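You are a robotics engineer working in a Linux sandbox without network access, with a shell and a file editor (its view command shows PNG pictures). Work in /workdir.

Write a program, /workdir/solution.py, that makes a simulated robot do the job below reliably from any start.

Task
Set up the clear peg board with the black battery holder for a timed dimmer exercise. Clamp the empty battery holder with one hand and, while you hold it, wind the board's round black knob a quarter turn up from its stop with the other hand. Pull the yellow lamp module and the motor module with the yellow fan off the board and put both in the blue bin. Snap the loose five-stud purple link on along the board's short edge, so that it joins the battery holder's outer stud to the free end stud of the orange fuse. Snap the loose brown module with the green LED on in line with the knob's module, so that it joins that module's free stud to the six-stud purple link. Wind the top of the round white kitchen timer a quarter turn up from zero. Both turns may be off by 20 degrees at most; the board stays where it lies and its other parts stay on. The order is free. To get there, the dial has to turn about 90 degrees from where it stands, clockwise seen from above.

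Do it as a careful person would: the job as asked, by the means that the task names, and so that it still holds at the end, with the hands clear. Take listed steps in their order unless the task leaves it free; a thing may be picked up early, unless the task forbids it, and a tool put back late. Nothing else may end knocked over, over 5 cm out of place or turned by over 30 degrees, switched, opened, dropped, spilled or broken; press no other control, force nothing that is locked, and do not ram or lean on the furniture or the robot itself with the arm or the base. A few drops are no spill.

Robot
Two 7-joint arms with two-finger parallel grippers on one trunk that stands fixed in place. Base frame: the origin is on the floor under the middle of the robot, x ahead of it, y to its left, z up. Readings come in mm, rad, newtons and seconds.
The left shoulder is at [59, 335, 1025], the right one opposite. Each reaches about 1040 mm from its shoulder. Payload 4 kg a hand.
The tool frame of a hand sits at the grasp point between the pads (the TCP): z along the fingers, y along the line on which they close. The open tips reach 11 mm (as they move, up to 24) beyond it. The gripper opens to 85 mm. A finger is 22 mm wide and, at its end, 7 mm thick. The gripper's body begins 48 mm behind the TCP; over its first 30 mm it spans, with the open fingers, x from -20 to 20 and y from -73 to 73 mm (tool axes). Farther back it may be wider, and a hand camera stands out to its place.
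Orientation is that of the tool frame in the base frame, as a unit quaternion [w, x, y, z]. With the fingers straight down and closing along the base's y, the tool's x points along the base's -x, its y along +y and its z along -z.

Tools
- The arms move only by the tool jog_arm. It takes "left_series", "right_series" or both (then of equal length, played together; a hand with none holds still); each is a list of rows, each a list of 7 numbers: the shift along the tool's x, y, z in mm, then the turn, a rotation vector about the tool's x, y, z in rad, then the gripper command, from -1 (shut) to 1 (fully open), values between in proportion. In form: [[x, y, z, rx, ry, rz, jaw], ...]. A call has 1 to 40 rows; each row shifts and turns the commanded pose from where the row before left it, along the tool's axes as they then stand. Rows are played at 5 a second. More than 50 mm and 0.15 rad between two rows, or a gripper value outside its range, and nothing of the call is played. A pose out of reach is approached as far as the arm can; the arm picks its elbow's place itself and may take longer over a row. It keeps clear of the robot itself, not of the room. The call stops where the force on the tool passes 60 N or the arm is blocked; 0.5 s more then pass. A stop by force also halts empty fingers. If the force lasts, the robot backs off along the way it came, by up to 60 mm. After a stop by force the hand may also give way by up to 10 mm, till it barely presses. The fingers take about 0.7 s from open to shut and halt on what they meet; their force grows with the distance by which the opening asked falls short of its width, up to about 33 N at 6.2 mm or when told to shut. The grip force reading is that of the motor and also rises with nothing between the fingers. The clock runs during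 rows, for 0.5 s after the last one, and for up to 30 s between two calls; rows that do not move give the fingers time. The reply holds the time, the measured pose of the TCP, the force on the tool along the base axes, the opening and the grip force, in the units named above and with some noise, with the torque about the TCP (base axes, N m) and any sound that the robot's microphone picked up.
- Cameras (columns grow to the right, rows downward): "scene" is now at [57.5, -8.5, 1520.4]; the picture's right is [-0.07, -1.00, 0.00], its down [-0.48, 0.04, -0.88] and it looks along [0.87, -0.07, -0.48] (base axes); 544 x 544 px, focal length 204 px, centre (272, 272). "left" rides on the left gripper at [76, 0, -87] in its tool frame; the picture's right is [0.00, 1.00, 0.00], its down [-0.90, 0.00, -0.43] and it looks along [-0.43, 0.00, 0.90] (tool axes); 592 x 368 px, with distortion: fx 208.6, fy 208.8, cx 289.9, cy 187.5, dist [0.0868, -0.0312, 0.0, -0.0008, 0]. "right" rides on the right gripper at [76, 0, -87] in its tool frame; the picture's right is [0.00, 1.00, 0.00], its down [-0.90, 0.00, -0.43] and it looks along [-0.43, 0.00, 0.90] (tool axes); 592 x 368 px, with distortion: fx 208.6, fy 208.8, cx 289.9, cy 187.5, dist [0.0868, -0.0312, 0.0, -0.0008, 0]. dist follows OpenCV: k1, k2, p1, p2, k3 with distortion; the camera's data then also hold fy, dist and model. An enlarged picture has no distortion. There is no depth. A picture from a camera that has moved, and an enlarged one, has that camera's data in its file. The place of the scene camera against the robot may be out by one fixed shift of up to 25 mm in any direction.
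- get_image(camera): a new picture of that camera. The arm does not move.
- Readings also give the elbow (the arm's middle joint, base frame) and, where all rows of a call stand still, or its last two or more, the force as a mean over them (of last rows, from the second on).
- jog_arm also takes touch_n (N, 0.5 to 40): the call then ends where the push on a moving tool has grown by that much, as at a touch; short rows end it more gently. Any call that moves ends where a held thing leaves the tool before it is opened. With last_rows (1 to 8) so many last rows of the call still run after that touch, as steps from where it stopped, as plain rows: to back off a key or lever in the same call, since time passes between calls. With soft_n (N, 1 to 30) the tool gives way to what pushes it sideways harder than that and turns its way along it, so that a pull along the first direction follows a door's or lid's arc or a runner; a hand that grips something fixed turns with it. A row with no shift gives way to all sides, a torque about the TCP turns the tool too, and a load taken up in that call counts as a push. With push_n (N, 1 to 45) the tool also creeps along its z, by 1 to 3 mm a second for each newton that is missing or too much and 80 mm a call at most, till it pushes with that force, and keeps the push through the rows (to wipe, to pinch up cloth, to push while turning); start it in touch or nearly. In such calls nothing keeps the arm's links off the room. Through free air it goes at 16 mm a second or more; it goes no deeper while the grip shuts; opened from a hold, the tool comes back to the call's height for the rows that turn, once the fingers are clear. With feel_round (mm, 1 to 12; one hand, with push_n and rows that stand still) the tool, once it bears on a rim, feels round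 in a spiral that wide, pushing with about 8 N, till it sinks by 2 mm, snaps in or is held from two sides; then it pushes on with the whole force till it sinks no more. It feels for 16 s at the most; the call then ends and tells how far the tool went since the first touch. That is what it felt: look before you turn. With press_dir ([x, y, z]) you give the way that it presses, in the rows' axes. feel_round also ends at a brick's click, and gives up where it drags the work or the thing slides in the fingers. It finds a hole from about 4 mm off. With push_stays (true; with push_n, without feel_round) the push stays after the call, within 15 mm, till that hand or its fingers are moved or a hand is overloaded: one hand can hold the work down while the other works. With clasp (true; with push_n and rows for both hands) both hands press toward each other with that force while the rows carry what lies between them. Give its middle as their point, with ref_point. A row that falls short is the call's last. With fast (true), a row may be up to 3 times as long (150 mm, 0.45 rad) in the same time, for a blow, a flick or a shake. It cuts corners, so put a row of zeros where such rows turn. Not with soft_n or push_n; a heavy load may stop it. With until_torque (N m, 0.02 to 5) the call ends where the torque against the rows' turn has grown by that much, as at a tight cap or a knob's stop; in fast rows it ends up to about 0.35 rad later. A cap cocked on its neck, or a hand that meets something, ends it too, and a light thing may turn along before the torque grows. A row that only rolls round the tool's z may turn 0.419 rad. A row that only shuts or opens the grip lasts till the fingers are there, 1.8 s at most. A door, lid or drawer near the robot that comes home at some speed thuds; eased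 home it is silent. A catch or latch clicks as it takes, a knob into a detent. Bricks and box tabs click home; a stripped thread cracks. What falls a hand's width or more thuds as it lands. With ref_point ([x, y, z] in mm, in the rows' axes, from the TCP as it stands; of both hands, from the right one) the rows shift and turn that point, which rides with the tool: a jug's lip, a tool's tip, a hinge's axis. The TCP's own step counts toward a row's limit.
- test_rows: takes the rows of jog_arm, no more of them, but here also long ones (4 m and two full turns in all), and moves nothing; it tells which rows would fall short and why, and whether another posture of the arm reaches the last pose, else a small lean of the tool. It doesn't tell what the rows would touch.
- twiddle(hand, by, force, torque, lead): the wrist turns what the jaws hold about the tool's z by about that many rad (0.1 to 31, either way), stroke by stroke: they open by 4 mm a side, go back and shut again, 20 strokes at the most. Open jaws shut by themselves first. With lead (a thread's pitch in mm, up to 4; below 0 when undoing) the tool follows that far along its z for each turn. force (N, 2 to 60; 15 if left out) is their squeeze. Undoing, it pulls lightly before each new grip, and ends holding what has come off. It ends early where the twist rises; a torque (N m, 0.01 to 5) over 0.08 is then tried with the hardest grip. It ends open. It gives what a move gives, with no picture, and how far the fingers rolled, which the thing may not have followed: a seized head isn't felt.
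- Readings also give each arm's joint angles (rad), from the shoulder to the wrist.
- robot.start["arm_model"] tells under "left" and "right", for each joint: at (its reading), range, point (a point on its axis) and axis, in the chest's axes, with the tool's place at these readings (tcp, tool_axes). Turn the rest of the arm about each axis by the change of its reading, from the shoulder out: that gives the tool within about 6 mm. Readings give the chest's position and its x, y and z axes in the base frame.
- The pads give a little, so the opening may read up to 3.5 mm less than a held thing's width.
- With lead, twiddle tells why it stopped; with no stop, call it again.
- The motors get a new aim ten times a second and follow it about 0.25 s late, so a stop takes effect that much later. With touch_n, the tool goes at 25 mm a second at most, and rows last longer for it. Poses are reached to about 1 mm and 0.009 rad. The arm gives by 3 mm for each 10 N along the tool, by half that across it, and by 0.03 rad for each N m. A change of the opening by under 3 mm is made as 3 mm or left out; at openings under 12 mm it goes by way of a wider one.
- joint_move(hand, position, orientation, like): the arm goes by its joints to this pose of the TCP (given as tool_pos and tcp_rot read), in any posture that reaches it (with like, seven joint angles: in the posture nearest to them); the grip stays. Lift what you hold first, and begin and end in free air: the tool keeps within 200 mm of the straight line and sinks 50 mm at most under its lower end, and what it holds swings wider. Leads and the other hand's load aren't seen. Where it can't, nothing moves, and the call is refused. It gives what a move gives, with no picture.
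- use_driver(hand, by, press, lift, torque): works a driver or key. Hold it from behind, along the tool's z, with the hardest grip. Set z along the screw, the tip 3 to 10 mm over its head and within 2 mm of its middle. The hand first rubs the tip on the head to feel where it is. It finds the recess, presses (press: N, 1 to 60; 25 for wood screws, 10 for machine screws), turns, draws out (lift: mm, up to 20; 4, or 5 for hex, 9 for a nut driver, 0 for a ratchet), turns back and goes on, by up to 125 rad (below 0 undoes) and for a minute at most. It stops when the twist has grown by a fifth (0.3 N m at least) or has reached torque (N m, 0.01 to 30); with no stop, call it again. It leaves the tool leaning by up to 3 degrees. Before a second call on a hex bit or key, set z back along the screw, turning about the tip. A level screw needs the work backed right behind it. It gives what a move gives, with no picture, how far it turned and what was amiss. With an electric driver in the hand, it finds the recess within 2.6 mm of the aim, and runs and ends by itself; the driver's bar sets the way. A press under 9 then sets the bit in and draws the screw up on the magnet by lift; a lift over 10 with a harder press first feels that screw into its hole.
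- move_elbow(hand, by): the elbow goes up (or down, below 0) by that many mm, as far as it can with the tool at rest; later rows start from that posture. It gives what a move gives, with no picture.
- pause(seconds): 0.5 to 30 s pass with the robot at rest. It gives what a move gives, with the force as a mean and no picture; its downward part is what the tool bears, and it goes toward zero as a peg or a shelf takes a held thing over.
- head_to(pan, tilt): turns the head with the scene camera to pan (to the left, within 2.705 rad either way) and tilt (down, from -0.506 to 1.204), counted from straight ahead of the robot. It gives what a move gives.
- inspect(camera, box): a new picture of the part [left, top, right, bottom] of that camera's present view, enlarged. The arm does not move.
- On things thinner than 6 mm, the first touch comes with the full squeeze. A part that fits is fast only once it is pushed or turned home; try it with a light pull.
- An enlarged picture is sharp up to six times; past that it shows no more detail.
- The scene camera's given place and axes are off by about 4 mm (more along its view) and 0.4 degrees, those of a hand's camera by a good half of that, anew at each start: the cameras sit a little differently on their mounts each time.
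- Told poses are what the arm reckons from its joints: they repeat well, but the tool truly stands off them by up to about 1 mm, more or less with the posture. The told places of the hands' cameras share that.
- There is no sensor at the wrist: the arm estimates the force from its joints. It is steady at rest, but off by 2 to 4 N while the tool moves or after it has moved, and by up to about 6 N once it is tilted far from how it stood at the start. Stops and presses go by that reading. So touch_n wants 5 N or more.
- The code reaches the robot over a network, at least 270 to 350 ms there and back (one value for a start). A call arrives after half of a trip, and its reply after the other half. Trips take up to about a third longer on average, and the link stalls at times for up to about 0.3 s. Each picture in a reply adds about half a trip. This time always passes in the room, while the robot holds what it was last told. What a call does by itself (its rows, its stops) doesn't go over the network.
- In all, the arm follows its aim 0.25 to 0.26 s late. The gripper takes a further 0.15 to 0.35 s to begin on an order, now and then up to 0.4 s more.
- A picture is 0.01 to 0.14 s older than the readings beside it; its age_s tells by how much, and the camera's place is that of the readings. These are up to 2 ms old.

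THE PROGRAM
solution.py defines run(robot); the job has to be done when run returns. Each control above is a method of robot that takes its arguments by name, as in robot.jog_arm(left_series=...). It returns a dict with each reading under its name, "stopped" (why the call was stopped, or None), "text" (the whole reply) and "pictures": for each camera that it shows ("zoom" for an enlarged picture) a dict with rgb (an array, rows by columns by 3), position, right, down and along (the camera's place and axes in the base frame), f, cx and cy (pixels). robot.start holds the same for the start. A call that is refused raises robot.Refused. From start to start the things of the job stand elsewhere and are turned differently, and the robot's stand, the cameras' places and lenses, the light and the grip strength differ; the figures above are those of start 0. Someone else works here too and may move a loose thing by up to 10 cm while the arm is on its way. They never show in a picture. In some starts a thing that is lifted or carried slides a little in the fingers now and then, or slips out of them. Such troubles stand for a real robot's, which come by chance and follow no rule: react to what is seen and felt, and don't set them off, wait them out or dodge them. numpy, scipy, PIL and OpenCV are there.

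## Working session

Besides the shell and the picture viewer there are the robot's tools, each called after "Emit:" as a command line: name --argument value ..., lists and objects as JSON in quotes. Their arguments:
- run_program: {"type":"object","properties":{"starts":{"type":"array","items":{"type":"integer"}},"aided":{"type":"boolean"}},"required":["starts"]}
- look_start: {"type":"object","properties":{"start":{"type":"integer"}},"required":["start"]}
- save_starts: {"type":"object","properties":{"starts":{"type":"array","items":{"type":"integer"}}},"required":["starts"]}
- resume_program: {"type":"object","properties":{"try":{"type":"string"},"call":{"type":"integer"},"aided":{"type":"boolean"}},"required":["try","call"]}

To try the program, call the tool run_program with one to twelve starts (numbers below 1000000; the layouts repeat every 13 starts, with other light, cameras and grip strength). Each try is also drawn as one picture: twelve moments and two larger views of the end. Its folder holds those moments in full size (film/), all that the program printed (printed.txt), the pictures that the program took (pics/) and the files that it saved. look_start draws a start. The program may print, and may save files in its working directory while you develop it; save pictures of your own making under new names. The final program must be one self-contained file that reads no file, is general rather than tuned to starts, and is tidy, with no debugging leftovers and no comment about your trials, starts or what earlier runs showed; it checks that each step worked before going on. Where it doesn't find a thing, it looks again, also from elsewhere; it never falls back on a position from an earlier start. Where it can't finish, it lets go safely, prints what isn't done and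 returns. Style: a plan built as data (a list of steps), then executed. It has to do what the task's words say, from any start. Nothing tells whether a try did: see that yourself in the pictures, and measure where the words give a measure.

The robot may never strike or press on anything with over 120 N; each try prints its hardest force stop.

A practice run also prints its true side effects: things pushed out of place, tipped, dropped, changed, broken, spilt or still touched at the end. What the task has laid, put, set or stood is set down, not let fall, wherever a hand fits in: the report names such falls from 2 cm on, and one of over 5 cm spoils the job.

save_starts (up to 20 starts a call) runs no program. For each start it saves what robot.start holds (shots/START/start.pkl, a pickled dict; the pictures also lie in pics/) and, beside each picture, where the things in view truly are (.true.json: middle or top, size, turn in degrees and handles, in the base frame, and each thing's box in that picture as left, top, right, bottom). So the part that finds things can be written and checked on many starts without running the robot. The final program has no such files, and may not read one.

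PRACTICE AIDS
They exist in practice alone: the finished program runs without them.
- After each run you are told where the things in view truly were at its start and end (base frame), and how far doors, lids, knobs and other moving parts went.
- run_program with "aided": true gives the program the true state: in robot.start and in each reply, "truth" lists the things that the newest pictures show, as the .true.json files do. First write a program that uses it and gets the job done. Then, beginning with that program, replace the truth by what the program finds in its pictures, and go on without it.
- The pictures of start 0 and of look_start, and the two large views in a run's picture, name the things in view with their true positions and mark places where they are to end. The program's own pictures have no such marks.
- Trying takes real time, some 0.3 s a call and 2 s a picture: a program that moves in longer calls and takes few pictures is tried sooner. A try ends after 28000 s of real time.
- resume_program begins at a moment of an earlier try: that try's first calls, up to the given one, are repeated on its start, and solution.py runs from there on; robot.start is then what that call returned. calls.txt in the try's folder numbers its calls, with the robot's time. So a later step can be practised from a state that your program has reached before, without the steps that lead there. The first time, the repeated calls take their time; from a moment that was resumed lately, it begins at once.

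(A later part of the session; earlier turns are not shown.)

```bash
cd /workdir; ls; ls dev; wc -l dev/*.py; cat dev/mk.sh; ls runs | tail -20
```

```text
dev
pics
runs
shots
solution.py
start0
a_head.py
b_arm.py
base.py
binopt.py
c_vision.py
d_bench.py
dbg_collect.py
ds.py
e_job.py
kin0.py
layouts.py
mk.sh
mont.py
mounts.pkl
old_motion.py
p0_models.py
p1_motion.py
p2_vision.py
rect.py
vt.py
y_knob.py
z_debug.py
   200 dev/a_head.py
   218 dev/b_arm.py
   105 dev/base.py
    57 dev/binopt.py
   268 dev/c_vision.py
   260 dev/d_bench.py
    49 dev/dbg_collect.py
    26 dev/ds.py
   452 dev/e_job.py
    26 dev/kin0.py
     4 dev/layouts.py
    12 dev/mont.py
   244 dev/old_motion.py
    19 dev/p0_models.py
   244 dev/p1_motion.py
   224 dev/p2_vision.py
    29 dev/rect.py
     7 dev/vt.py
     1 dev/y_knob.py
    56 dev/z_debug.py
  2501 total
#!/bin/sh
cd /workdir/dev; cat a_head.py b_arm.py c_vision.py d_bench.py e_job.py "$@" > ../solution.py; python3 -m pyflakes ../solution.py 2>/dev/null; python3 -c "import ast;ast.parse(open('../solution.py').read())"; wc -l ../solution.py
021_start24
021_start25
022_start11
023_start11
024_start11
025_start11
026_start11
027_start11
028_start11
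029_start11
030_start11
031_start11
032_start11
033_start11
034_start11
035_start11
036_start26
036_start28
036_start30
036_start33
```

```bash
cd /workdir/dev; cat a_head.py b_arm.py
```

```text
"""Sets up the peg board for a timed dimmer exercise.

The job is the list PLAN at the end of this file. The head camera finds the things, a hand
camera measures each again just before it is touched, and every step checks its own result.
Lengths are in mm and angles in degrees unless a comment says otherwise.
"""
import itertools
import math
from collections import Counter, namedtuple
from contextlib import contextmanager

import cv2
import numpy as np
from scipy.optimize import differential_evolution, least_squares
from scipy.spatial.distance import cdist
from scipy.spatial.transform import Rotation


class Trouble(Exception):
    """A step cannot go on as it was begun."""


# ---------------------------------------------------------------- geometry

UP = np.array([0.0, 0.0, 1.0])
DOWNWARD = np.diag([1.0, -1.0, -1.0])


def wrap(angle):
    return (angle + 180.0) % 360.0 - 180.0


def turn(axis, angle):
    return Rotation.from_euler(axis, angle, degrees=True).as_matrix()


def bearing(vector):
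    return math.degrees(math.atan2(vector[1], vector[0]))


def attitude(heading, pitch=0.0):
    """Tool axes: camera side toward `heading`, fingers leaning that way by `pitch`."""
    return turn("z", heading) @ DOWNWARD @ turn("y", pitch)


def lean_and_heading(axes):
    """Split tool axes into a lean (a rotation vector) and the heading under it."""
    normal = np.cross(-UP, axes[:, 2])
    size = np.linalg.norm(normal)
    lean = normal * math.atan2(size, -axes[2, 2]) / max(size, 1e-9)
    return lean, bearing((Rotation.from_rotvec(-lean).as_matrix() @ axes)[:, 0])


class Pose(namedtuple("Pose", "at axes")):
    """A frame: its origin, and its axes as columns."""

    def point(self, local):
        return self.at + np.asarray(local, float) @ self.axes.T

    def local(self, point):
        return (np.asarray(point, float) - self.at) @ self.axes

    def times(self, other):
        return Pose(self.point(other.at), self.axes @ other.axes)

    def inverse(self):
        return Pose(self.local(np.zeros(3)), self.axes.T)

    def raised(self, height):
        return Pose(self.at + UP * height, self.axes)

    def turned(self, angle):
        return Pose(self.at, turn("z", angle) @ self.axes)

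    def backed(self, distance):
        return Pose(self.at - self.axes[:, 2] * distance, self.axes)


class Place(namedtuple("Place", "x y z yaw")):
    """Where a thing stands: the middle of its underside and its turn."""

    @property
    def pose(self):
        return Pose(np.array(self[:3], float), turn("z", self.yaw))

    def point(self, local):
        return self.pose.point(local)

    def local(self, point):
        return self.pose.local(point)

    def child(self, x, y, z, yaw=0.0):
        return Place(*self.point([x, y, z]), wrap(self.yaw + yaw))

    def distance(self, other):
        return math.hypot(self.x - other.x, self.y - other.y)


def between(start, end, step, swing=None):
    """Poses after `start` up to `end`, turning about the vertical by `swing`."""
    lean0, heading0 = lean_and_heading(start.axes)
    lean1, heading1 = lean_and_heading(end.axes)
    if swing is None:
        swing = wrap(heading1 - heading0)
    angle = math.radians(abs(swing)) + np.linalg.norm(lean1 - lean0)
    count = max(1, math.ceil(max(np.linalg.norm(end.at - start.at) / step, angle / 0.13)))
    return [Pose(start.at + t * (end.at - start.at),
                 Rotation.from_rotvec(lean0 + t * (lean1 - lean0)).as_matrix() @ attitude(heading0 + t * swing))
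            for t in np.arange(1, count + 1) / count]


def block(x0, x1, y0, y1, z0, z1, step=math.inf):
    """Points along the edges of a box; its corners alone if no step is given."""
    lines = [np.linspace(low, high, max(2, math.ceil((high - low) / step) + 1))
             for low, high in ((x0, x1), (y0, y1), (z0, z1))]
    points = np.array(list(itertools.product(*lines)))
    return points[((points == [x0, y0, z0]) | (points == [x1, y1, z1])).sum(axis=1) >= 2]


def rings(circles, count):
    """Points on circles about the z axis, each given as radius and height."""
    angles = np.arange(count) * 2 * math.pi / count
    return np.array([(radius * math.cos(a), radius * math.sin(a), z) for radius, z in circles for a in angles])


def gap(points, obstacles):
    """The least distance from the points to any of the boxes, each given with its place."""
    least = math.inf
    for place, box in obstacles:
        local = place.local(points)
        outside = np.maximum(np.maximum(box.min(axis=0) - local, local - box.max(axis=0)), 0.0)
        least = min(least, np.linalg.norm(outside, axis=-1).min())
    return least


# ---------------------------------------------------------------- the things of the job

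# A pattern is a thing seen from above: patches of (colour, weight, x0, x1, y0, y1) at one height.
# It must score `least`; with `partly` one of its colours may be hidden.
Pattern = namedtuple("Pattern", "height turns partly least patches")
Thing = namedtuple("Thing", "name pattern shape")
Part = namedtuple("Part", "name pattern shape width length studs seat")


def flanks(colour, weight, x0, x1, y0, y1):
    """A patch and its opposite across the thing's middle."""
    return [(colour, weight, x0, x1, y0, y1), (colour, weight, -x1, -x0, -y1, -y0)]


def stud_row(*along):
    return np.array([(0.0, y, PLATE) for y in along])


WORK_AREA = Place(680.0, 0.0, 900.0, 0.0)     # where the search begins; the height is measured
WORK_HALF = (390.0, 660.0)
PLATE, STUD_TOP, STUD_RADIUS = 7.0, 10.0, 4.3   # of every snap part, from its underside
UPPER_LEVEL = 12.2                              # underside of a part that is snapped onto others

BOARD = Thing("peg board", Pattern(14.0, 360, True, 0.3, [
    ("purple", 0.7, 0, 84, 22, 34), ("purple", 0.2, -48, -28, 22, 34), ("purple", 0.6, -72, -12, -90, -78),
    ("purple", 0.6, 40, 100, -90, -78), ("orange", 0.7, -134, -80, -93, -75), ("black", 0.4, -134, -62, 20, 78)]),
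    [block(-140, 140, -98, 98, 0, 7), block(-137, -59, 17, 81, 0, 26), block(-137, 110, -95, -17, 0, 24),
     block(-49, 105, 21, 35, 0, 15), block(33, 51, -65, -47, 0, 31)])
BOARD_STUDS = np.array([(x, 28, 12.0) for x in (-126, -70, -42, 14, 42, 70)] + [(-126, -84, 12.0), (42, -28, 12.0)]
                       + [(x, -84, 19.4) for x in (-70, -42, -14, 42, 70, 98)])
BOARD_LINKS = [block(-54, 110, 17, 39, -99, 99), block(-82, -2, -95, -73, -99, 99), block(30, 110, -95, -73, -99, 99)]
PROBE_STUD = (42.0, 28.0, 15.0)
HOLDER, HOLDER_WIDTH = (-98.0, 60.0, 17.0), 59.0
KNOB, KNOB_WIDTH = (42.0, -56.0, 31.0), 17.0     # the middle of its top
PRESS_SPOTS = [KNOB, (70.0, -84.0, 22.2), (-98.0, 58.0, 12.0), (42.0, -84.0, 22.2)]

MODULE = block(-11, 11, -39, 39, 0, PLATE, 26)
LAMP = Part("lamp module", None, [MODULE, block(-7, 7, -7, 7, 0, 33)], 22.6, 78.0, stud_row(-28, 28), (-14, 0))
FAN = Part("fan module", None, [MODULE, rings([(30, 40)], 12)], 22.6, 78.0, stud_row(-28, 28), (98, 0))
LINK = Part("five-stud link", Pattern(PLATE, 180, True, 0.3, [
    ("purple", 1.0, -5, 5, -62, 62), *flanks("purple", -0.4, -5, 5, 66, 84), *flanks("purple", -0.4, 12, 20, -62, 62)]),
    [block(-6.5, 6.5, -63, 63, 0, PLATE, 21)], 13.3, 126.0, stud_row(-56, -28, 0, 28, 56), (-126, -28))
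LED = Part("LED module", Pattern(PLATE, 180, False, 0.3, [
    ("brown", 1.4, -9, 9, -36, 36), *flanks("brown", -0.5, 14, 22, -36, 36), ("green", 40, -9, 9, -24, 24)]),
    [MODULE], 22.6, 78.0, stud_row(-28, 28), (42, 0))

BIN_SHAPE = [block(-74, -68, -117, 115, 0, 125), block(68, 74, -117, 115, 0, 125),
             block(-74, 74, 103, 115, 0, 125), block(-74, 74, -117, 115, 0, 65)]
BIN_FLOOR, BIN_RIM = 4.0, 125.0
BLUE_BIN, RED_BIN = (Thing(colour + " bin", Pattern(60.0, 1, False, 0.4, [
    (colour, 1.0, -80, 80, -60, 60), ("wood", 0.6, -150, 0, 150, 200), ("wood", 0.6, -150, 0, -200, -150)]),
    BIN_SHAPE) for colour in ("blue", "red"))

DIAL_RADIUS, DIAL_GRIP = 31.0, 43.5
DIAL_SHAPE = [rings([(DIAL_RADIUS, 35.5), (DIAL_RADIUS, 52), (29.5, 57), (26, 60), (22, 61)], 48)]
TIMER = Thing("kitchen timer", Pattern(58.0, 1, False, 0.4, [
    ("white", 1.0, -20, 20, -20, 20), *flanks("white", -0.4, -20, 20, 38, 50), ("white", -0.4, 36, 48, -20, 20),
    *flanks("wood", 0.5, -40, 40, 38, 50)]), [block(-29, 29, -29, 29, 0, 61)])


def room_in_bin(local):
    """The least distance to the bin's walls for sets of points in its frame; below 0 in a wall."""
    x, y, z = np.moveaxis(local, -1, 0)
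    inside = np.minimum(np.minimum(67 - abs(x), 103 - y), np.maximum(y + 108, z - 65))
    return np.maximum(np.maximum(z - BIN_RIM, -118 - y), inside).min(axis=-1)


# ---------------------------------------------------------------- arms

UPPER_ARM, FOREARM, HAND = 420.7, 314.3, 309.5
STRETCH = 728.0                                   # farthest use of shoulder to wrist
ELBOW_LIMIT, WRIST_LIMIT, ROLL_LIMIT = 2.45, 1.99, 2.9   # rad, with a reserve
ELBOW_OUT = 0.2                                   # rad, the elbow's usual lean
GUARD, TOUCH = 8.0, 5.0                           # N: an obstacle, a touch that is meant

Load = namedtuple("Load", "part hold taken")      # hold: the part's pose in the tool frame


def fingertip(opening):
    """How far the fingers reach beyond the grasp point."""
    return float(np.interp(opening, [0, 35, 62, 85], [24.0, 23.3, 19.0, 11.0]))


def hand_points(opening):
    """Points on the outside of a hand, in its tool frame."""
    inner, tip = opening / 2, fingertip(opening)
    knuckle = np.linspace([17, inner + 33, -22], [17, 67 + 0.1 * opening, -74], 6)
    finger = np.vstack([block(-11, 11, inner, inner + 9, tip - 8, tip, 12),
                        block(-11, 11, inner, inner + 13, -18, tip - 14, 14), knuckle, knuckle * [-1, 1, 1]])
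    return np.vstack([finger, finger * [1, -1, 1], block(-20, 20, -42, 42, -105, -48, 21),
                      block(-55, -40, -16, 16, -121, -85, 16), block(66, 98, -13, 13, -117, -86, 32),
                      block(38, 76, -45, 45, -165, -143, 45), rings([(38, z) for z in range(-105, -250, -14)], 12)])


def squared(hold):
    """A part's pose in the tool frame once the pads have centred it and lined it up."""
    across = np.array([0.0, np.sign(hold.axes[1, 0]), 0.0])
    along = hold.axes[:, 1] * [1, 0, 1] / math.hypot(*hold.axes[::2, 1])
    return Pose(hold.at * [1, 0, 1], np.column_stack([across, along, np.cross(across, along)]))


class Arm:
    """One arm: its reach, its commanded pose and its moves."""

    def __init__(self, robot, name, sounds):
        self.robot, self.name, self.sounds = robot, name, sounds
        self.side = 1 if name == "left" else -1
        self.shoulder = np.array(robot.start["chest position"]) + [60.0, 330.0 * self.side, 0.0]
        self.home = Pose(self.shoulder + [240.0, 140.0 * self.side, 155.0], attitude(0.0))
        self.reading = robot.start
        self.pose = self.measured
        self.opening = 85.0
        self.level = WORK_AREA.z                  # the bench's height as this arm reckons it
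        self.load = None

    @property
    def measured(self):
        w, x, y, z = self.reading[self.name + "_tcp_rot"]
        return Pose(np.array(self.reading[self.name + "_tool_pos"], float), Rotation.from_quat([x, y, z, w]).as_matrix())

    @property
    def width(self):
        return self.reading[self.name + "_width"]

    def body(self):
        """Points on the hand and on what it holds, in the tool frame."""
        if not self.load:
            return hand_points(self.opening)
        return np.vstack([hand_points(self.load.part.width), self.load.hold.point(np.vstack(self.load.part.shape))])

    def outward(self, point):
        return bearing(np.asarray(point)[:3] - self.shoulder)

    def leaned(self, axes, point, angle):
        """The axes leaned so that the fingers point away from the shoulder."""
        heading = self.outward(point)
        return turn("z", heading) @ turn("y", -angle) @ turn("z", -heading) @ axes

    def elbow_and_wrist(self, pose):
        wrist = pose.backed(HAND).at
        span = np.linalg.norm(wrist - self.shoulder)
        if not 250.0 < span <= STRETCH:
            return None
        along = (wrist - self.shoulder) / span
        foot = (UPPER_ARM ** 2 - FOREARM ** 2 + span ** 2) / (2 * span)
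        up = UP - along * along[2]
        up /= np.linalg.norm(up)
        out = math.cos(ELBOW_OUT) * up + math.sin(ELBOW_OUT) * self.side * np.cross(up, along)
        return self.shoulder + foot * along + math.sqrt(UPPER_ARM ** 2 - foot ** 2) * out, wrist

    def bends(self, pose):
        """The angles (rad) of elbow, wrist and roll for a pose; None beyond the stretch."""
        joints = self.elbow_and_wrist(pose)
        if joints is None:
            return None
        elbow, wrist = joints
        upper, fore = (elbow - self.shoulder) / UPPER_ARM, (wrist - elbow) / FOREARM
        x, y, z = fore @ pose.axes
        return math.acos(min(upper @ fore, 1.0)), math.acos(np.clip(z, -1.0, 1.0)), -math.atan2(y, x)

    def reaches(self, *poses):
        """Whether the arm can go through these poses with no joint at its end."""
        bends = [self.bends(pose) for pose in poses]
        if None in bends:
            return False
        bends = np.unwrap(bends, axis=0)
        return bool(np.all(np.abs(bends) <= [ELBOW_LIMIT, WRIST_LIMIT, ROLL_LIMIT]))

    def spheres(self, pose):
        """The arm from its elbow on as centres and radii."""
        elbow, wrist = self.elbow_and_wrist(pose) or [pose.backed(HAND).at] * 2
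        limb = np.vstack([np.linspace(elbow, wrist, 10), np.linspace(wrist, pose.backed(240).at, 3)])
        hand = pose.point(self.body())
        return np.vstack([limb, hand]), np.repeat([52.0, 0.0], [len(limb), len(hand)])

    def gap_to(self, other, other_pose, poses):
        """The least distance to the other arm along some poses of this one."""
        other_points, other_radii = other.spheres(other_pose)
        return min((cdist(points, other_points) - radii[:, None] - other_radii).min()
                   for points, radii in map(self.spheres, poses))

    def drawn_in(self, pose):
        """The pose, moved level toward the shoulder as far as the reach demands."""
        toward = -turn("z", self.outward(pose.at))[:, 0]
        for distance in np.arange(0.0, 400.0, 4.0):
            trial = Pose(pose.at + toward * distance, pose.axes)
            bends = self.bends(trial)
            if bends is not None and bends[1] < WRIST_LIMIT:
                return trial
        return pose

    def route(self, goal, height):
        """Poses to the goal by way of `height`, turning the way that the wrist allows."""
        out, over = (self.drawn_in(pose.raised(max(0.0, height - pose.at[2]))) for pose in (self.pose, goal))
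        swing = wrap(lean_and_heading(goal.axes)[1] - lean_and_heading(self.pose.axes)[1])
        routes = []
        for way in (swing, swing - math.copysign(360.0, swing)):
            poses = between(self.pose, out, 30.0) + between(out, over, 35.0, way) + between(over, goal, 30.0)
            poses = [self.drawn_in(pose) for pose in poses[:-1]] + [goal]
            rolls = np.unwrap([bends[2] for bends in map(self.bends, [self.pose] + poses) if bends])
            routes.append((abs(rolls[-1]) + 0.001 * abs(way), poses))
        return min(routes, key=lambda route: route[0])[1]

    def rows(self, poses):
        jaw = float(np.clip(self.opening / 42.5 - 1.0, -1.0, 1.0))
        rows = []
        for last, pose in zip([self.pose] + poses, poses):
            shift = last.local(pose.at)
            spin = Rotation.from_matrix(last.axes.T @ pose.axes).as_rotvec()
            count = max(1, math.ceil(max(np.linalg.norm(shift) / 48.0, np.linalg.norm(spin) / 0.145)))
            for part in range(count):
                back = Rotation.from_rotvec(-spin * part / count)
                rows.append([*map(float, back.apply(shift / count)), *map(float, spin / count), jaw])
        return rows

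    def jog(self, rows, **options):
        self.reading = self.robot.jog_arm(**{self.name + "_series": rows}, **options)
        for line in self.reading["text"].splitlines():
            if line.startswith("heard"):
                self.sounds.update({sound: line.count(sound) for sound in ("pop", "snap")})
        return self.reading["stopped"]

    def follow(self, poses, **options):
        """Go through the poses. True if a touch that was asked for ended the move."""
        while poses:
            batch = poses[:30]
            stopped = self.jog(self.rows(batch), **options)
            short = "out of reach" in self.reading["text"]
            self.pose = self.measured if stopped or short else batch[-1]
            if self.load and self.width < self.load.part.width - 5:
                part, self.load = self.load.part, None
                raise Trouble("the %s slipped out of the fingers" % part.name)
            if stopped and "as much as was asked" in stopped:
                return True
            if stopped and "left the tool" in stopped:
                nearest = np.argmin([np.linalg.norm(pose.at - self.pose.at) for pose in batch])
                poses = poses[min(nearest + 1, len(poses) - 1):]
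            elif stopped:
                raise Trouble("the %s arm stopped: %s" % (self.name, stopped))
            elif np.linalg.norm(self.pose.at - batch[-1].at) > 4:
                raise Trouble("the %s arm fell short" % self.name)
            else:
                poses = poses[30:]
        return False

    def line(self, pose, step=20.0, **options):
        return self.follow(between(self.pose, pose, step), **options)

    def settle(self, pose):
        """Come to rest very near a pose. The joints stick on tiny steps, so each try starts from above."""
        for _ in range(5):
            self.follow([pose.raised(4)] * 2 + [pose] * 4)
            if np.linalg.norm((self.measured.at - pose.at)[:2]) < 0.4:
                return

    def grip(self, opening):
        self.opening = opening
        self.follow([self.pose] * 2)

    def push(self, force, rows=None, **options):
        """Push along the fingers, standing still unless rows are given."""
        stopped = self.jog(rows or self.rows([self.pose] * 7), push_n=force, **options)
        self.pose = self.measured
        if stopped:
            raise Trouble("the %s arm stopped: %s" % (self.name, stopped))

    @contextmanager
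    def visit(self, pose, opening, touch=False):
        """Go in to a pose, feeling for obstacles, and always come out again the same way.

        With `touch` the move may end early on something; the block is told whether it did.
        """
        outside = self.pose
        try:
            touched = self.line(pose, 5.0, touch_n=TOUCH if touch else GUARD)
            if touched and not touch:
                raise Trouble("the %s hand met something on its way in" % self.name)
            yield touched
        finally:
            if not self.load and self.opening != opening:
                self.grip(opening)
            self.line(outside, 12.0)
            self.pose = self.measured
```

```bash
cd /workdir/dev; cat c_vision.py
```

```text
# ---------------------------------------------------------------- pictures

def ramp(values, low, high):
    return np.clip((values - low) / (high - low), 0.0, 1.0)


def colours(rgb):
    """How well each pixel fits each colour, from 0 to 1."""
    log = np.log(rgb + 8.0)
    red, blue = log[..., 0] - log[..., 1], log[..., 2] - log[..., 1]
    bright = rgb.max(axis=-1)
    lit = ramp(bright, 25, 42)
    neutral = ramp(np.hypot(red - 0.02, blue + 0.03), 0.19, 0.09)
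    return {
        "purple": ramp(red, 0.12, 0.22) * ramp(blue, -0.10, 0.03) * ramp(red - blue, 0.6, 0.4) * lit,
        "orange": ramp(red, 0.30, 0.42) * ramp(blue, -0.18, -0.30) * ramp(bright, 70, 100),
        "brown": ramp(red, 0.20, 0.28) * ramp(abs(blue + 0.46), 0.26, 0.14) * ramp(bright, 140, 115) * lit,
        "yellow": ramp(blue, -0.55, -0.8) * ramp(red, 0.45, 0.35),
        "green": ramp(red, -0.05, -0.2) * ramp(blue, -0.05, -0.15) * lit,
        "blue": ramp(blue - red, 0.05, 0.25),
        "red": ramp(red, 0.45, 0.65) * ramp(blue, -0.35, -0.25),
        "black": ramp(bright, 75, 50) * neutral,
        "white": ramp(bright, 70, 95) * neutral,
        "wood": ramp(np.hypot(red - 0.15, blue + 0.26), 0.18, 0.12) * lit,
    }


class View:
    """An undistorted picture; `mount` corrects the told place and axes of its camera."""

    def __init__(self, picture, mount):
        self.picture = picture
        self.rgb = picture["rgb"]
        told = np.column_stack([picture[name] for name in ("right", "down", "along")])
        self.position = picture["position"] + told @ mount[:3]
        self.axes = told @ Rotation.from_rotvec(mount[3:], degrees=True).as_matrix()

    def pixels(self, points):
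        seen = (np.asarray(points, float) - self.position) @ self.axes
        centre = [self.picture["cx"] - 0.5, self.picture["cy"] - 0.5]
        return self.picture["f"] * seen[..., :2] / np.maximum(seen[..., 2:], 1.0) + centre

    def meet(self, pixels, height):
        """Where the rays through the pixels meet a level."""
        flat = (np.asarray(pixels, float) + 0.5 - [self.picture["cx"], self.picture["cy"]]) / self.picture["f"]
        rays = flat @ self.axes[:, :2].T + self.axes[:, 2]
        return self.position + rays * ((height - self.position[2]) / rays[..., 2])[..., None]

    def sample(self, points):
        """The colours at a sheet of points, and how far inside the picture each lies."""
        at = self.pixels(points).astype(np.float32)
        inside = np.minimum(at, np.array(self.rgb.shape[1::-1], np.float32) - 1 - at).min(axis=-1)
        rgb = cv2.remap(self.rgb, at, None, cv2.INTER_LINEAR, borderMode=cv2.BORDER_REPLICATE)
        return rgb.astype(np.float32), inside


def sheet(place, half_x, half_y, height, step):
    """A level grid of points about a place; columns run along its x, rows along its y."""
    x, y = np.meshgrid(*(step * np.arange(-(half // step), half // step + 1) for half in (half_x, half_y)))
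    return place.point(np.stack([x, y, np.full_like(x, height, dtype=float)], axis=-1))


def mosaic(views, points):
    """The colours at a sheet of points, each from the view that has it best."""
    rgb = np.zeros(points.shape, np.float32)
    best = np.zeros(points.shape[:2], np.float32)
    for view in views:
        sampled, inside = view.sample(points)
        better = inside > best
        rgb[better], best[better] = sampled[better], inside[better]
    return rgb, best > 0


def match(views, pattern, around, half, step, yaws, known=None):
    """The place near `around` that best fits a colour pattern, and its score up to 1."""
    points = sheet(around._replace(yaw=0.0), *half, pattern.height, step)
    rgb, free = mosaic(views, points)
    if known:
        free &= ~known(points)
    maps = {name: (fit * free).astype(np.float32) for name, fit in colours(rgb).items()}
    outlines = [np.array([[x0, y0], [x1, y0], [x1, y1], [x0, y1]]) / step for _, _, x0, x1, y0, y1 in pattern.patches]
    radius = int(max(np.linalg.norm(outline, axis=1).max() for outline in outlines)) + 2
    best = -np.inf, None
    for yaw in yaws:
        kernels = {}
        for (colour, weight, *_), outline in zip(pattern.patches, outlines):
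            patch = np.zeros((2 * radius + 1,) * 2, np.float32)
            corners = outline @ turn("z", yaw)[:2, :2].T + radius
            cv2.fillConvexPoly(patch, np.rint(corners * 16).astype(np.int32), 1.0, shift=4)
            kernels[colour] = kernels.get(colour, 0) + patch * (weight / patch.sum())
        fits = [cv2.filter2D(maps[colour], -1, kernel, borderType=cv2.BORDER_CONSTANT)
                for colour, kernel in kernels.items()]
        scores = np.mean(fits, axis=0) if pattern.partly else np.sqrt(np.prod(np.clip(fits, 0.0, 1.0), axis=0))
        index = np.unravel_index(np.argmax(scores), scores.shape)
        if scores[index] > best[0]:
            best = float(scores[index]), Place(*points[index][:2], around.z, wrap(yaw))
    return best


def find(views, pattern, around, half, known=None):
    """Match a pattern in every turn, then more finely about the best place."""
    _, place = match(views, pattern, around, half, 3.0, np.arange(0.0, pattern.turns, 6.0), known)
    size = max(abs(edge) for patch in pattern.patches for edge in patch[2:]) * 1.3 + 15
    return match(views, pattern, place, (size, size), 1.5, place.yaw + np.arange(-4.5, 5.0, 1.5), known)


def stud_pixel(view, point, within):
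    """The pixel of the bright round stud near a point, or None."""
    step, radius = 0.4, 14
    points = sheet(Place(*point, 0.0), *[within + radius * step + 1.0] * 2, 0.0, step)
    rgb, inside = view.sample(points)
    if inside[tuple(np.array(inside.shape) // 2)] < 8:
        return None
    pale = cv2.GaussianBlur(np.log(rgb.min(axis=-1) + 20.0), (0, 0), 1.0)
    down, right = np.gradient(pale / step)
    size = np.hypot(right, down) + 0.06
    y, x = np.mgrid[-radius:radius + 1, -radius:radius + 1].astype(np.float32) * step
    distance = np.hypot(x, y) + 1e-6
    ring = np.exp(-0.5 * ((distance - STUD_RADIUS) / 0.4) ** 2)
    ring /= -ring.sum() * distance
    scores = (cv2.matchTemplate(right / size, ring * x, cv2.TM_CCORR)
              + cv2.matchTemplate(down / size, ring * y, cv2.TM_CCORR))
    row, column = np.unravel_index(np.argmax(scores), scores.shape)
    if scores[row, column] < 0.35 or not (0 < row < len(scores) - 1 and 0 < column < len(scores) - 1):
        return None
    peak = scores[row - 1:row + 2, column - 1:column + 2]
    fine = [0.5 * (a - c) / (a - 2 * b + c) * step for a, b, c in (peak[1], peak[:, 1])]
    return view.pixels(points[row + radius, column + radius] + [*fine, 0.0])


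def sight_studs(view, place, studs, within):
    """Those of the studs that show in the view, and their pixels."""
    found = [(stud, stud_pixel(view, place.point(stud), within)) for stud in studs]
    found = [pair for pair in found if pair[1] is not None]
    return (np.reshape([stud for stud, _ in found], (-1, 3)), np.reshape([pixel for _, pixel in found], (-1, 2)))


def stud_errors(view, place, studs, pixels):
    points = place.point(studs)
    return (view.meet(pixels, points[:, 2]) - points)[:, :2]


def fit_studs(view, starts, studs, least, height_doubt=0.1):
    """The place, refined from one of the starts, on which most studs agree; None if fewer than `least` do."""
    def refine(start):
        place = start
        for within in (5.0, 4.0, 2.5):
            seen = sight_studs(view, place, studs, within)
            if len(seen[0]) < least:
                return 0, None
            place = Place(*least_squares(
                lambda values: np.append(stud_errors(view, Place(*values), *seen), (values[2] - start.z) / height_doubt),
                place, loss="soft_l1", f_scale=0.5).x)
        return np.count_nonzero(np.linalg.norm(stud_errors(view, place, *seen), axis=1) < 1.6), place

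    count, place = max(map(refine, starts), key=lambda fit: fit[0])
    return place if count >= least else None


def fit_board(view, place, studs, least, height_doubt=0.1):
    """Like fit_studs; the board's colours leave its place along its length in some doubt."""
    return fit_studs(view, [place.child(shift, 0, 0) for shift in (0, -7, 7)], studs, least, height_doubt)


def adjust(sightings, board, doubt):
    """The camera's mount correction and the board's place that best explain the sighted studs.

    `doubt` tells how far the six parts of the mount and the four of the place may be out.
    """
    doubt = np.array(doubt, float)

    def split(values):
        return values[:6] * doubt[:6], Place(*(np.array(board) + values[6:] * doubt[6:]))

    def errors(values):
        mount, place = split(values)
        misses = np.concatenate([stud_errors(View(picture, mount), place, studs, pixels).ravel()
                                 for picture, studs, pixels in sightings]) / 0.6
        return np.concatenate([np.arcsinh(misses), values])

    return split(least_squares(errors, np.zeros(10)).x)


def outline(view, place, shape, scale=1.0):
    """The pixels that a shape of convex pieces covers."""
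    mask = np.zeros([int(size * scale) for size in view.rgb.shape[:2]], np.uint8)
    for piece in shape:
        corners = (view.pixels(place.point(piece)) + 0.5) * scale - 0.5
        hull = cv2.convexHull(np.rint(np.clip(corners, -5e3, 5e3) * 16).astype(np.int32))
        cv2.fillConvexPoly(mask, hull, 1, shift=4)
    return mask


def fit_outline(views, colour, shape, starts, first_step):
    """The place at which a shape best covers its colour, and how well its rim fits, up to 1."""
    def evidence(view):
        rgb = cv2.GaussianBlur(view.rgb.astype(np.float32), (0, 0), 0.8)
        fits = colours(rgb)
        return fits[colour] - (1 - fits[colour]) * ramp(rgb.max(axis=-1), 45, 70)

    def climb(place, steps, scale):
        images = [cv2.resize(image, [int(size * scale) for size in image.shape[::-1]], interpolation=cv2.INTER_AREA)
                  for image in evidences]

        def cover(trial):
            return sum(float(image[outline(view, trial, shape, scale) > 0].sum()) for view, image in zip(views, images))

        best = cover(place), place
        for step in steps:
            for _ in range(12):
                trial = max((cover(moved), moved) for moved in (Place(*(best[1] + step * move)) for move in moves))
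                if trial[0] <= best[0]:
                    break
                best = trial
        return best

    evidences = [evidence(view) for view in views]
    moves = np.array([[1, 0, 0, 0], [0, 1, 0, 0], [0, 0, 0, 0.5]])[:2 if len(shape) == 1 else 3]
    moves = np.vstack([moves, -moves])
    _, place = max(climb(start, [first_step, first_step / 2, first_step / 4], 0.35) for start in starts)
    _, place = climb(place, [4.0, 2.0, 1.0, 0.5], 1.0)
    within, without = [], []
    for view, image in zip(views, evidences):
        mask, ring = outline(view, place, shape), np.ones((13, 13), np.uint8)
        within += [image[(mask > 0) & (cv2.erode(mask, ring) == 0)]]
        without += [image[(mask == 0) & (cv2.dilate(mask, ring) > 0)]]
    within, without = np.concatenate(within), np.concatenate(without)
    return (within.mean() - without.mean()) / 2 if min(len(within), len(without)) > 200 else 0.0, place


def knob_top(view, point):
    """The middle of the knob's top near a point and the bearing of its white line, or None."""
    step, radius = 0.15, 54
    points = sheet(Place(*point, 0.0), 12.5, 12.5, 0.0, step)
    grey = np.log(view.sample(points)[0].mean(axis=-1) + 20.0)
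    y, x = np.mgrid[-radius:radius + 1, -radius:radius + 1].astype(np.float32) * step
    fits = []
    for angle in range(-180, 180, 2):
        cos, sin = math.cos(math.radians(angle)), math.sin(math.radians(angle))
        along, across = abs(x * cos + y * sin - 3.5), abs(y * cos - x * sin)
        line = ramp(along, 3.2, 2.9) * ramp(across, 0.85, 0.55)
        dark = (((along < 4.0) & (across < 2.2)) | (np.hypot(x, y) < 6.5)) - line
        scores = cv2.matchTemplate(grey, line / line.sum() - dark / dark.sum(), cv2.TM_CCORR)
        _, contrast, _, (column, row) = cv2.minMaxLoc(scores)
        fits.append((contrast, angle, row + radius, column + radius))
    contrast, angle, row, column = max(fits)
    return (points[row, column], angle) if contrast > 0.2 else None


def dial_scale(view, timer):
    """The marks on the side of the dial that faces the camera, unrolled in half degrees."""
    angles = np.radians(bearing(view.position - timer.pose.at) + np.arange(-60.0, 60.0, 0.5))
    around, height = np.meshgrid(angles, np.arange(36.5, 50.0, 0.5))
    rgb, _ = view.sample(timer.pose.at + np.stack([DIAL_RADIUS * np.cos(around), DIAL_RADIUS * np.sin(around), height], -1))
    grey = np.log(rgb.mean(axis=-1))
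    return cv2.GaussianBlur(grey, (0, 0), 1.0) - cv2.GaussianBlur(grey, (61, 1), 14.0)


def dial_shift(before, after, most):
    """How far the marks have moved clockwise between two unrolled scales, or None."""
    scores = []
    for shift in range(-8, int(2 * most)):
        old, new = before[2:-2, max(shift, 0):][:, :before.shape[1] - abs(shift)], after[:, max(-shift, 0):]
        scores.append((cv2.matchTemplate(new[:, :old.shape[1]], old, cv2.TM_CCOEFF_NORMED).max(), shift / 2))
    likeness, angle = max(scores)
    return angle if likeness > 0.45 else None
```

```bash
cd /workdir/dev; cat d_bench.py
```

```text
# ---------------------------------------------------------------- knowing the bench

HOVER = 70.0                                      # a hand looks from this far before it goes in
FREE_HEIGHT, CARRY_HEIGHT = 170.0, 72.0           # least heights of travel over the bench
HAND_DOUBT = [2.5, 2.5, 5.0, 0.25, 0.25, 0.25]    # how far a camera's mount may be out
HEAD_DOUBT = [20.0, 20.0, 20.0, 0.4, 0.4, 0.4]


class Bench:
    """Where things are, how to find them again, and moves that keep clear of them."""

    def __init__(self, robot):
        self.robot = robot
        self.sounds = Counter()
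        self.arms = [Arm(robot, name, self.sounds) for name in ("left", "right")]
        self.wide = dict(robot.start["pictures"])
        self.first_poses = {arm.name: arm.pose for arm in self.arms}
        self.mounts = {camera: np.zeros(6) for camera in ("left", "right", "scene")}
        self.pan = None
        self.level = WORK_AREA.z
        self.places = {}
        self.seated = [LAMP, FAN]

    # ------------------------------------------------------------ seeing

    def place(self, thing):
        if thing.name not in self.places:
            self.search(thing)
        return self.places[thing.name]

    def seat(self, part):
        return self.place(BOARD).child(*part.seat, UPPER_LEVEL)

    def is_seated(self, part):
        return any(part is other for other in self.seated)

    def face(self, pan):
        if pan != self.pan:
            self.robot.head_to(pan=pan, tilt=0.8)
            self.wide["scene"] = self.robot.get_image(camera="scene")["pictures"]["scene"]
            self.pan = pan

    def look(self, arm, points):
        """An enlarged view of the points from a hand's camera or, with no arm, from the head."""
        camera = arm.name if arm else "scene"
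        if arm:
            points = self.first_poses[camera].point(arm.measured.local(points))
        size = np.array(self.wide[camera]["rgb"].shape[1::-1], float)
        at = np.clip(View(self.wide[camera], self.mounts[camera]).pixels(points), 0, size)
        half = size / 2 * np.clip(1.05 * (np.ptp(at, axis=0) / size).max(), 1 / 6, 1.0)
        middle = np.clip((at.min(axis=0) + at.max(axis=0)) / 2, half, size - half)
        reply = self.robot.inspect(camera=camera, box=[*map(float, middle - half), *map(float, middle + half)])
        return View(reply["pictures"]["zoom"], self.mounts[camera])

    def overview(self, pan=0.0):
        """Views of the whole work area from the head, with both arms out of the way."""
        self.park()
        self.face(pan)
        area = WORK_AREA._replace(z=self.level)
        return [self.look(None, area.point(block(x0, x1, y - 240, y + 240, 0, top)))
                for x0, x1, top in ((-390, -100, 40), (-150, 380, BIN_RIM)) for y in (-430, 0, 430)]

    def lookouts(self):
        """Sets of views of the work area, each from somewhere else."""
        for pan in (0.0, 0.3, -0.3):
            yield self.overview(pan)
        for arm in self.arms:
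            for x, y in ((-170, 0), (-170, 250), (100, 250), (100, 0)):
                point = WORK_AREA._replace(z=self.level).point([x, y * arm.side, 0])
                self.go(arm, self.vantage(arm, point, 330.0, 35.0))
                yield [self.look(arm, point + block(-300, 300, -400, 400, 0, 0))]

    def unlike(self, thing):
        """A test for points at which other things could be mistaken for this one."""
        boxes = []
        if isinstance(thing, Part):
            boxes += [(self.places[other.name], block(-70, 70, -115, 115, -99, 99))
                      for other in (BLUE_BIN, RED_BIN) if other.name in self.places]
        if thing is LINK and BOARD.name in self.places:
            boxes += [(self.places[BOARD.name], box) for box in BOARD_LINKS]

        def test(points):
            hidden = np.zeros(points.shape[:-1], bool)
            for place, box in boxes:
                local = place.local(points)
                hidden |= np.all((local > box.min(axis=0)) & (local < box.max(axis=0)), axis=-1)
            return hidden
        return test

    def spot(self, thing, views, around, half):
        """The rough place of a thing in some views, or None."""
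        score, place = find(views, thing.pattern, around, half, self.unlike(thing))
        if score < thing.pattern.least:
            return None
        if thing.shape is BIN_SHAPE:
            views = sorted(views, key=lambda view: np.count_nonzero(outline(view, place, BIN_SHAPE, 0.2)))[-2:]
            starts = [place._replace(yaw=yaw) for yaw in range(0, 360, 45)]
            score, place = fit_outline(views, thing.pattern.patches[0][0], BIN_SHAPE, starts, 24.0)
            return place if score > 0.3 else None
        return place._replace(yaw=0.0) if thing is TIMER else place

    def survey(self, things, views):
        """Note the places of those things that the views show. True if they show all."""
        for thing in things:
            place = self.spot(thing, views, WORK_AREA._replace(z=self.level), WORK_HALF)
            if place:
                self.places[thing.name] = place
        return all(thing.name in self.places for thing in things)

    def search(self, thing):
        self.places.pop(thing.name, None)
        if not any(self.survey([thing], views) for views in self.lookouts()):
            raise Trouble("the %s is nowhere to be seen" % thing.name)

    def board_studs(self):
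        """The board's studs that no loose part covers."""
        board, studs = self.place(BOARD), BOARD_STUDS
        for part in (LINK, LED):
            if part.name in self.places:
                covers = board.local(self.places[part.name].point(part.studs))
                studs = studs[cdist(studs[:, :2], covers[:, :2]).min(axis=1) > 12]
        return studs

    def over_board(self, place):
        return np.all(np.abs(self.place(BOARD).local(place.pose.at)[:2]) < [140, 98])

    def measure(self, arm, thing):
        """Measure a thing with the hand's camera from where it is. The view, or None if it isn't there."""
        last = self.place(thing)._replace(z=arm.level)
        reach = np.abs(np.vstack(thing.shape)[:, :2]).max()
        margin = 15.0 if thing is BOARD else 45.0
        view = self.look(arm, np.vstack([last.point(np.vstack(thing.shape)) + shift
                                         for shift in block(-margin, margin, -margin, margin, 0, 0)]))
        if thing is BLUE_BIN:
            score, place = fit_outline([view], "blue", BIN_SHAPE, [last, last._replace(yaw=last.yaw + 180)], 16.0)
            place = place if score > 0.4 else None
        else:
            place = self.spot(thing, [view], last, (reach + 90.0,) * 2)
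        if place and thing is TIMER:
            score, place = fit_outline([view], "white", DIAL_SHAPE, [place], 6.0)
            place = place if score > 0.55 else None
        elif place and thing is BOARD:
            place = fit_board(view, place, self.board_studs(), 5)
        elif place and isinstance(thing, Part):
            place = place._replace(yaw=last.yaw + wrap(2 * (place.yaw - last.yaw)) / 2)
            doubt = 0.1
            if self.over_board(place):
                place, doubt = Place(*view.meet(view.pixels(place.point([0, 0, PLATE])), arm.level + 20)[:2],
                                     arm.level + 20 - PLATE, place.yaw), 10.0
            place = fit_studs(view, [place], thing.studs, min(len(thing.studs), 4), doubt)
        if not place:
            return None
        self.places[thing.name] = place
        return view

    def vantage(self, arm, point, distance, pitch=0.0, aside=0.0):
        """A pose from which the hand's camera has a point in view, clear of the fingers."""
        axes = attitude(arm.outward(point) + aside, pitch)
        return arm.drawn_in(Pose(point - axes @ ([76.0, 0.0, -87.0] + distance * turn("y", -17)[:, 2]), axes))

    def nearest(self, thing):
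        return min(self.arms, key=lambda arm: np.linalg.norm(arm.shoulder - self.place(thing).pose.at))

    def locate(self, thing, arm=None):
        """Measure the board or the bin from above, searching for it if it has gone."""
        arm = arm or self.nearest(thing)
        for aside in (0.0, 40.0, -40.0):
            if thing is BOARD:
                pose = self.vantage(arm, self.place(thing).pose.at, 250.0, aside=aside)
            else:
                pose = self.vantage(arm, self.place(thing).point([0, 0, 60]), 290.0, 42.0, aside / 2)
            self.go(arm, pose)
            view = self.measure(arm, thing)
            if view:
                return view
            self.search(thing)
        raise Trouble("the %s cannot be made out from close by" % thing.name)

    # ------------------------------------------------------------ moving

    def obstacles(self, *ignored):
        """The boxes that stand on the bench, each with its place."""
        boxes = [(self.places[thing.name], box) for thing in (BOARD, BLUE_BIN, RED_BIN, TIMER)
                 if thing.name in self.places and not any(thing is other for other in ignored) for box in thing.shape]
        if BOARD.name in self.places and not any(BOARD is other for other in ignored):
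            boxes += [(self.seat(part), box) for part in self.seated for box in part.shape]
        return boxes

    def other(self, arm):
        return self.arms[arm is self.arms[0]]

    def go(self, arm, goal, alone=True):
        """Take a hand to a pose in free air, no higher than the things on the way demand."""
        other = self.other(arm)
        if alone:
            self.park(other)
        body, obstacles = arm.body(), self.obstacles()

        def room(poses):
            return min(gap(np.vstack([pose.point(body) for pose in poses]), obstacles), arm.gap_to(other, other.pose, poses))

        needed = min(12.0, room([arm.pose, goal]) - 1)
        near = np.linalg.norm((goal.at - arm.pose.at)[:2]) < 110
        lowest = CARRY_HEIGHT if arm.load or near else FREE_HEIGHT
        for height in arm.level + np.arange(lowest, 280.0, 15.0):
            poses = arm.route(goal, height)
            if room(poses) >= needed:
                arm.follow(poses)
                arm.pose = arm.measured
                return
        raise Trouble("the %s arm has no free way" % arm.name)

    def park(self, *arms):
        for arm in arms or self.arms:
            if np.linalg.norm(arm.pose.at - arm.home.at) > 10:
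                self.go(arm, arm.home, alone=False)

    def effort(self, arm, pose, points, obstacles):
        """How awkward it is for a hand to go in to a pose; infinite where it cannot."""
        way = [pose.backed(distance) for distance in np.linspace(HOVER, 0.0, 5)]
        if not arm.reaches(*way):
            return math.inf
        room = gap(np.vstack([step.point(points) for step in way]), obstacles)
        elbow, _, roll = np.abs(arm.bends(pose))
        strain = 3 * roll + 40 * max(0.0, roll - 2.3) + 10 * max(0.0, 0.7 - elbow)
        return math.inf if room < 1.5 else strain + 3 * max(0.0, 15 - room)

    def close_in(self, thing, plan, opening):
        """Hover before the pose that `plan` picks and measure the thing there, until it stays put.

        Returns the arm and the pose, corrected by the measurement.
        """
        for _ in range(4):
            expected = self.place(thing)
            arm, pose = plan()
            if not arm.load:
                arm.opening = opening
            for shift in ((0, 0, 0), (-35, 0, -20), (0, 40, -20)):
                self.go(arm, arm.drawn_in(Pose(pose.backed(HOVER).point(shift), pose.axes)))
                if self.measure(arm, thing):
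                    break
            else:
                self.search(thing)
                continue
            found = self.place(thing)
            if found.distance(expected) < 8 and abs(wrap(found.yaw - expected.yaw)) < 5:
                pose = found.pose.times(expected.pose.inverse()).times(pose)
                arm.line(arm.drawn_in(pose.backed(HOVER - 20)))
                return arm, pose
        raise Trouble("the %s is never where it was last seen" % thing.name)


def easiest(options, what):
    """Of options that begin with their effort, the rest of the easiest."""
    best = min(options, key=lambda option: option[0], default=[math.inf])
    if math.isinf(best[0]):
        raise Trouble("no hand can get at the %s" % what)
    return best[1:]
```

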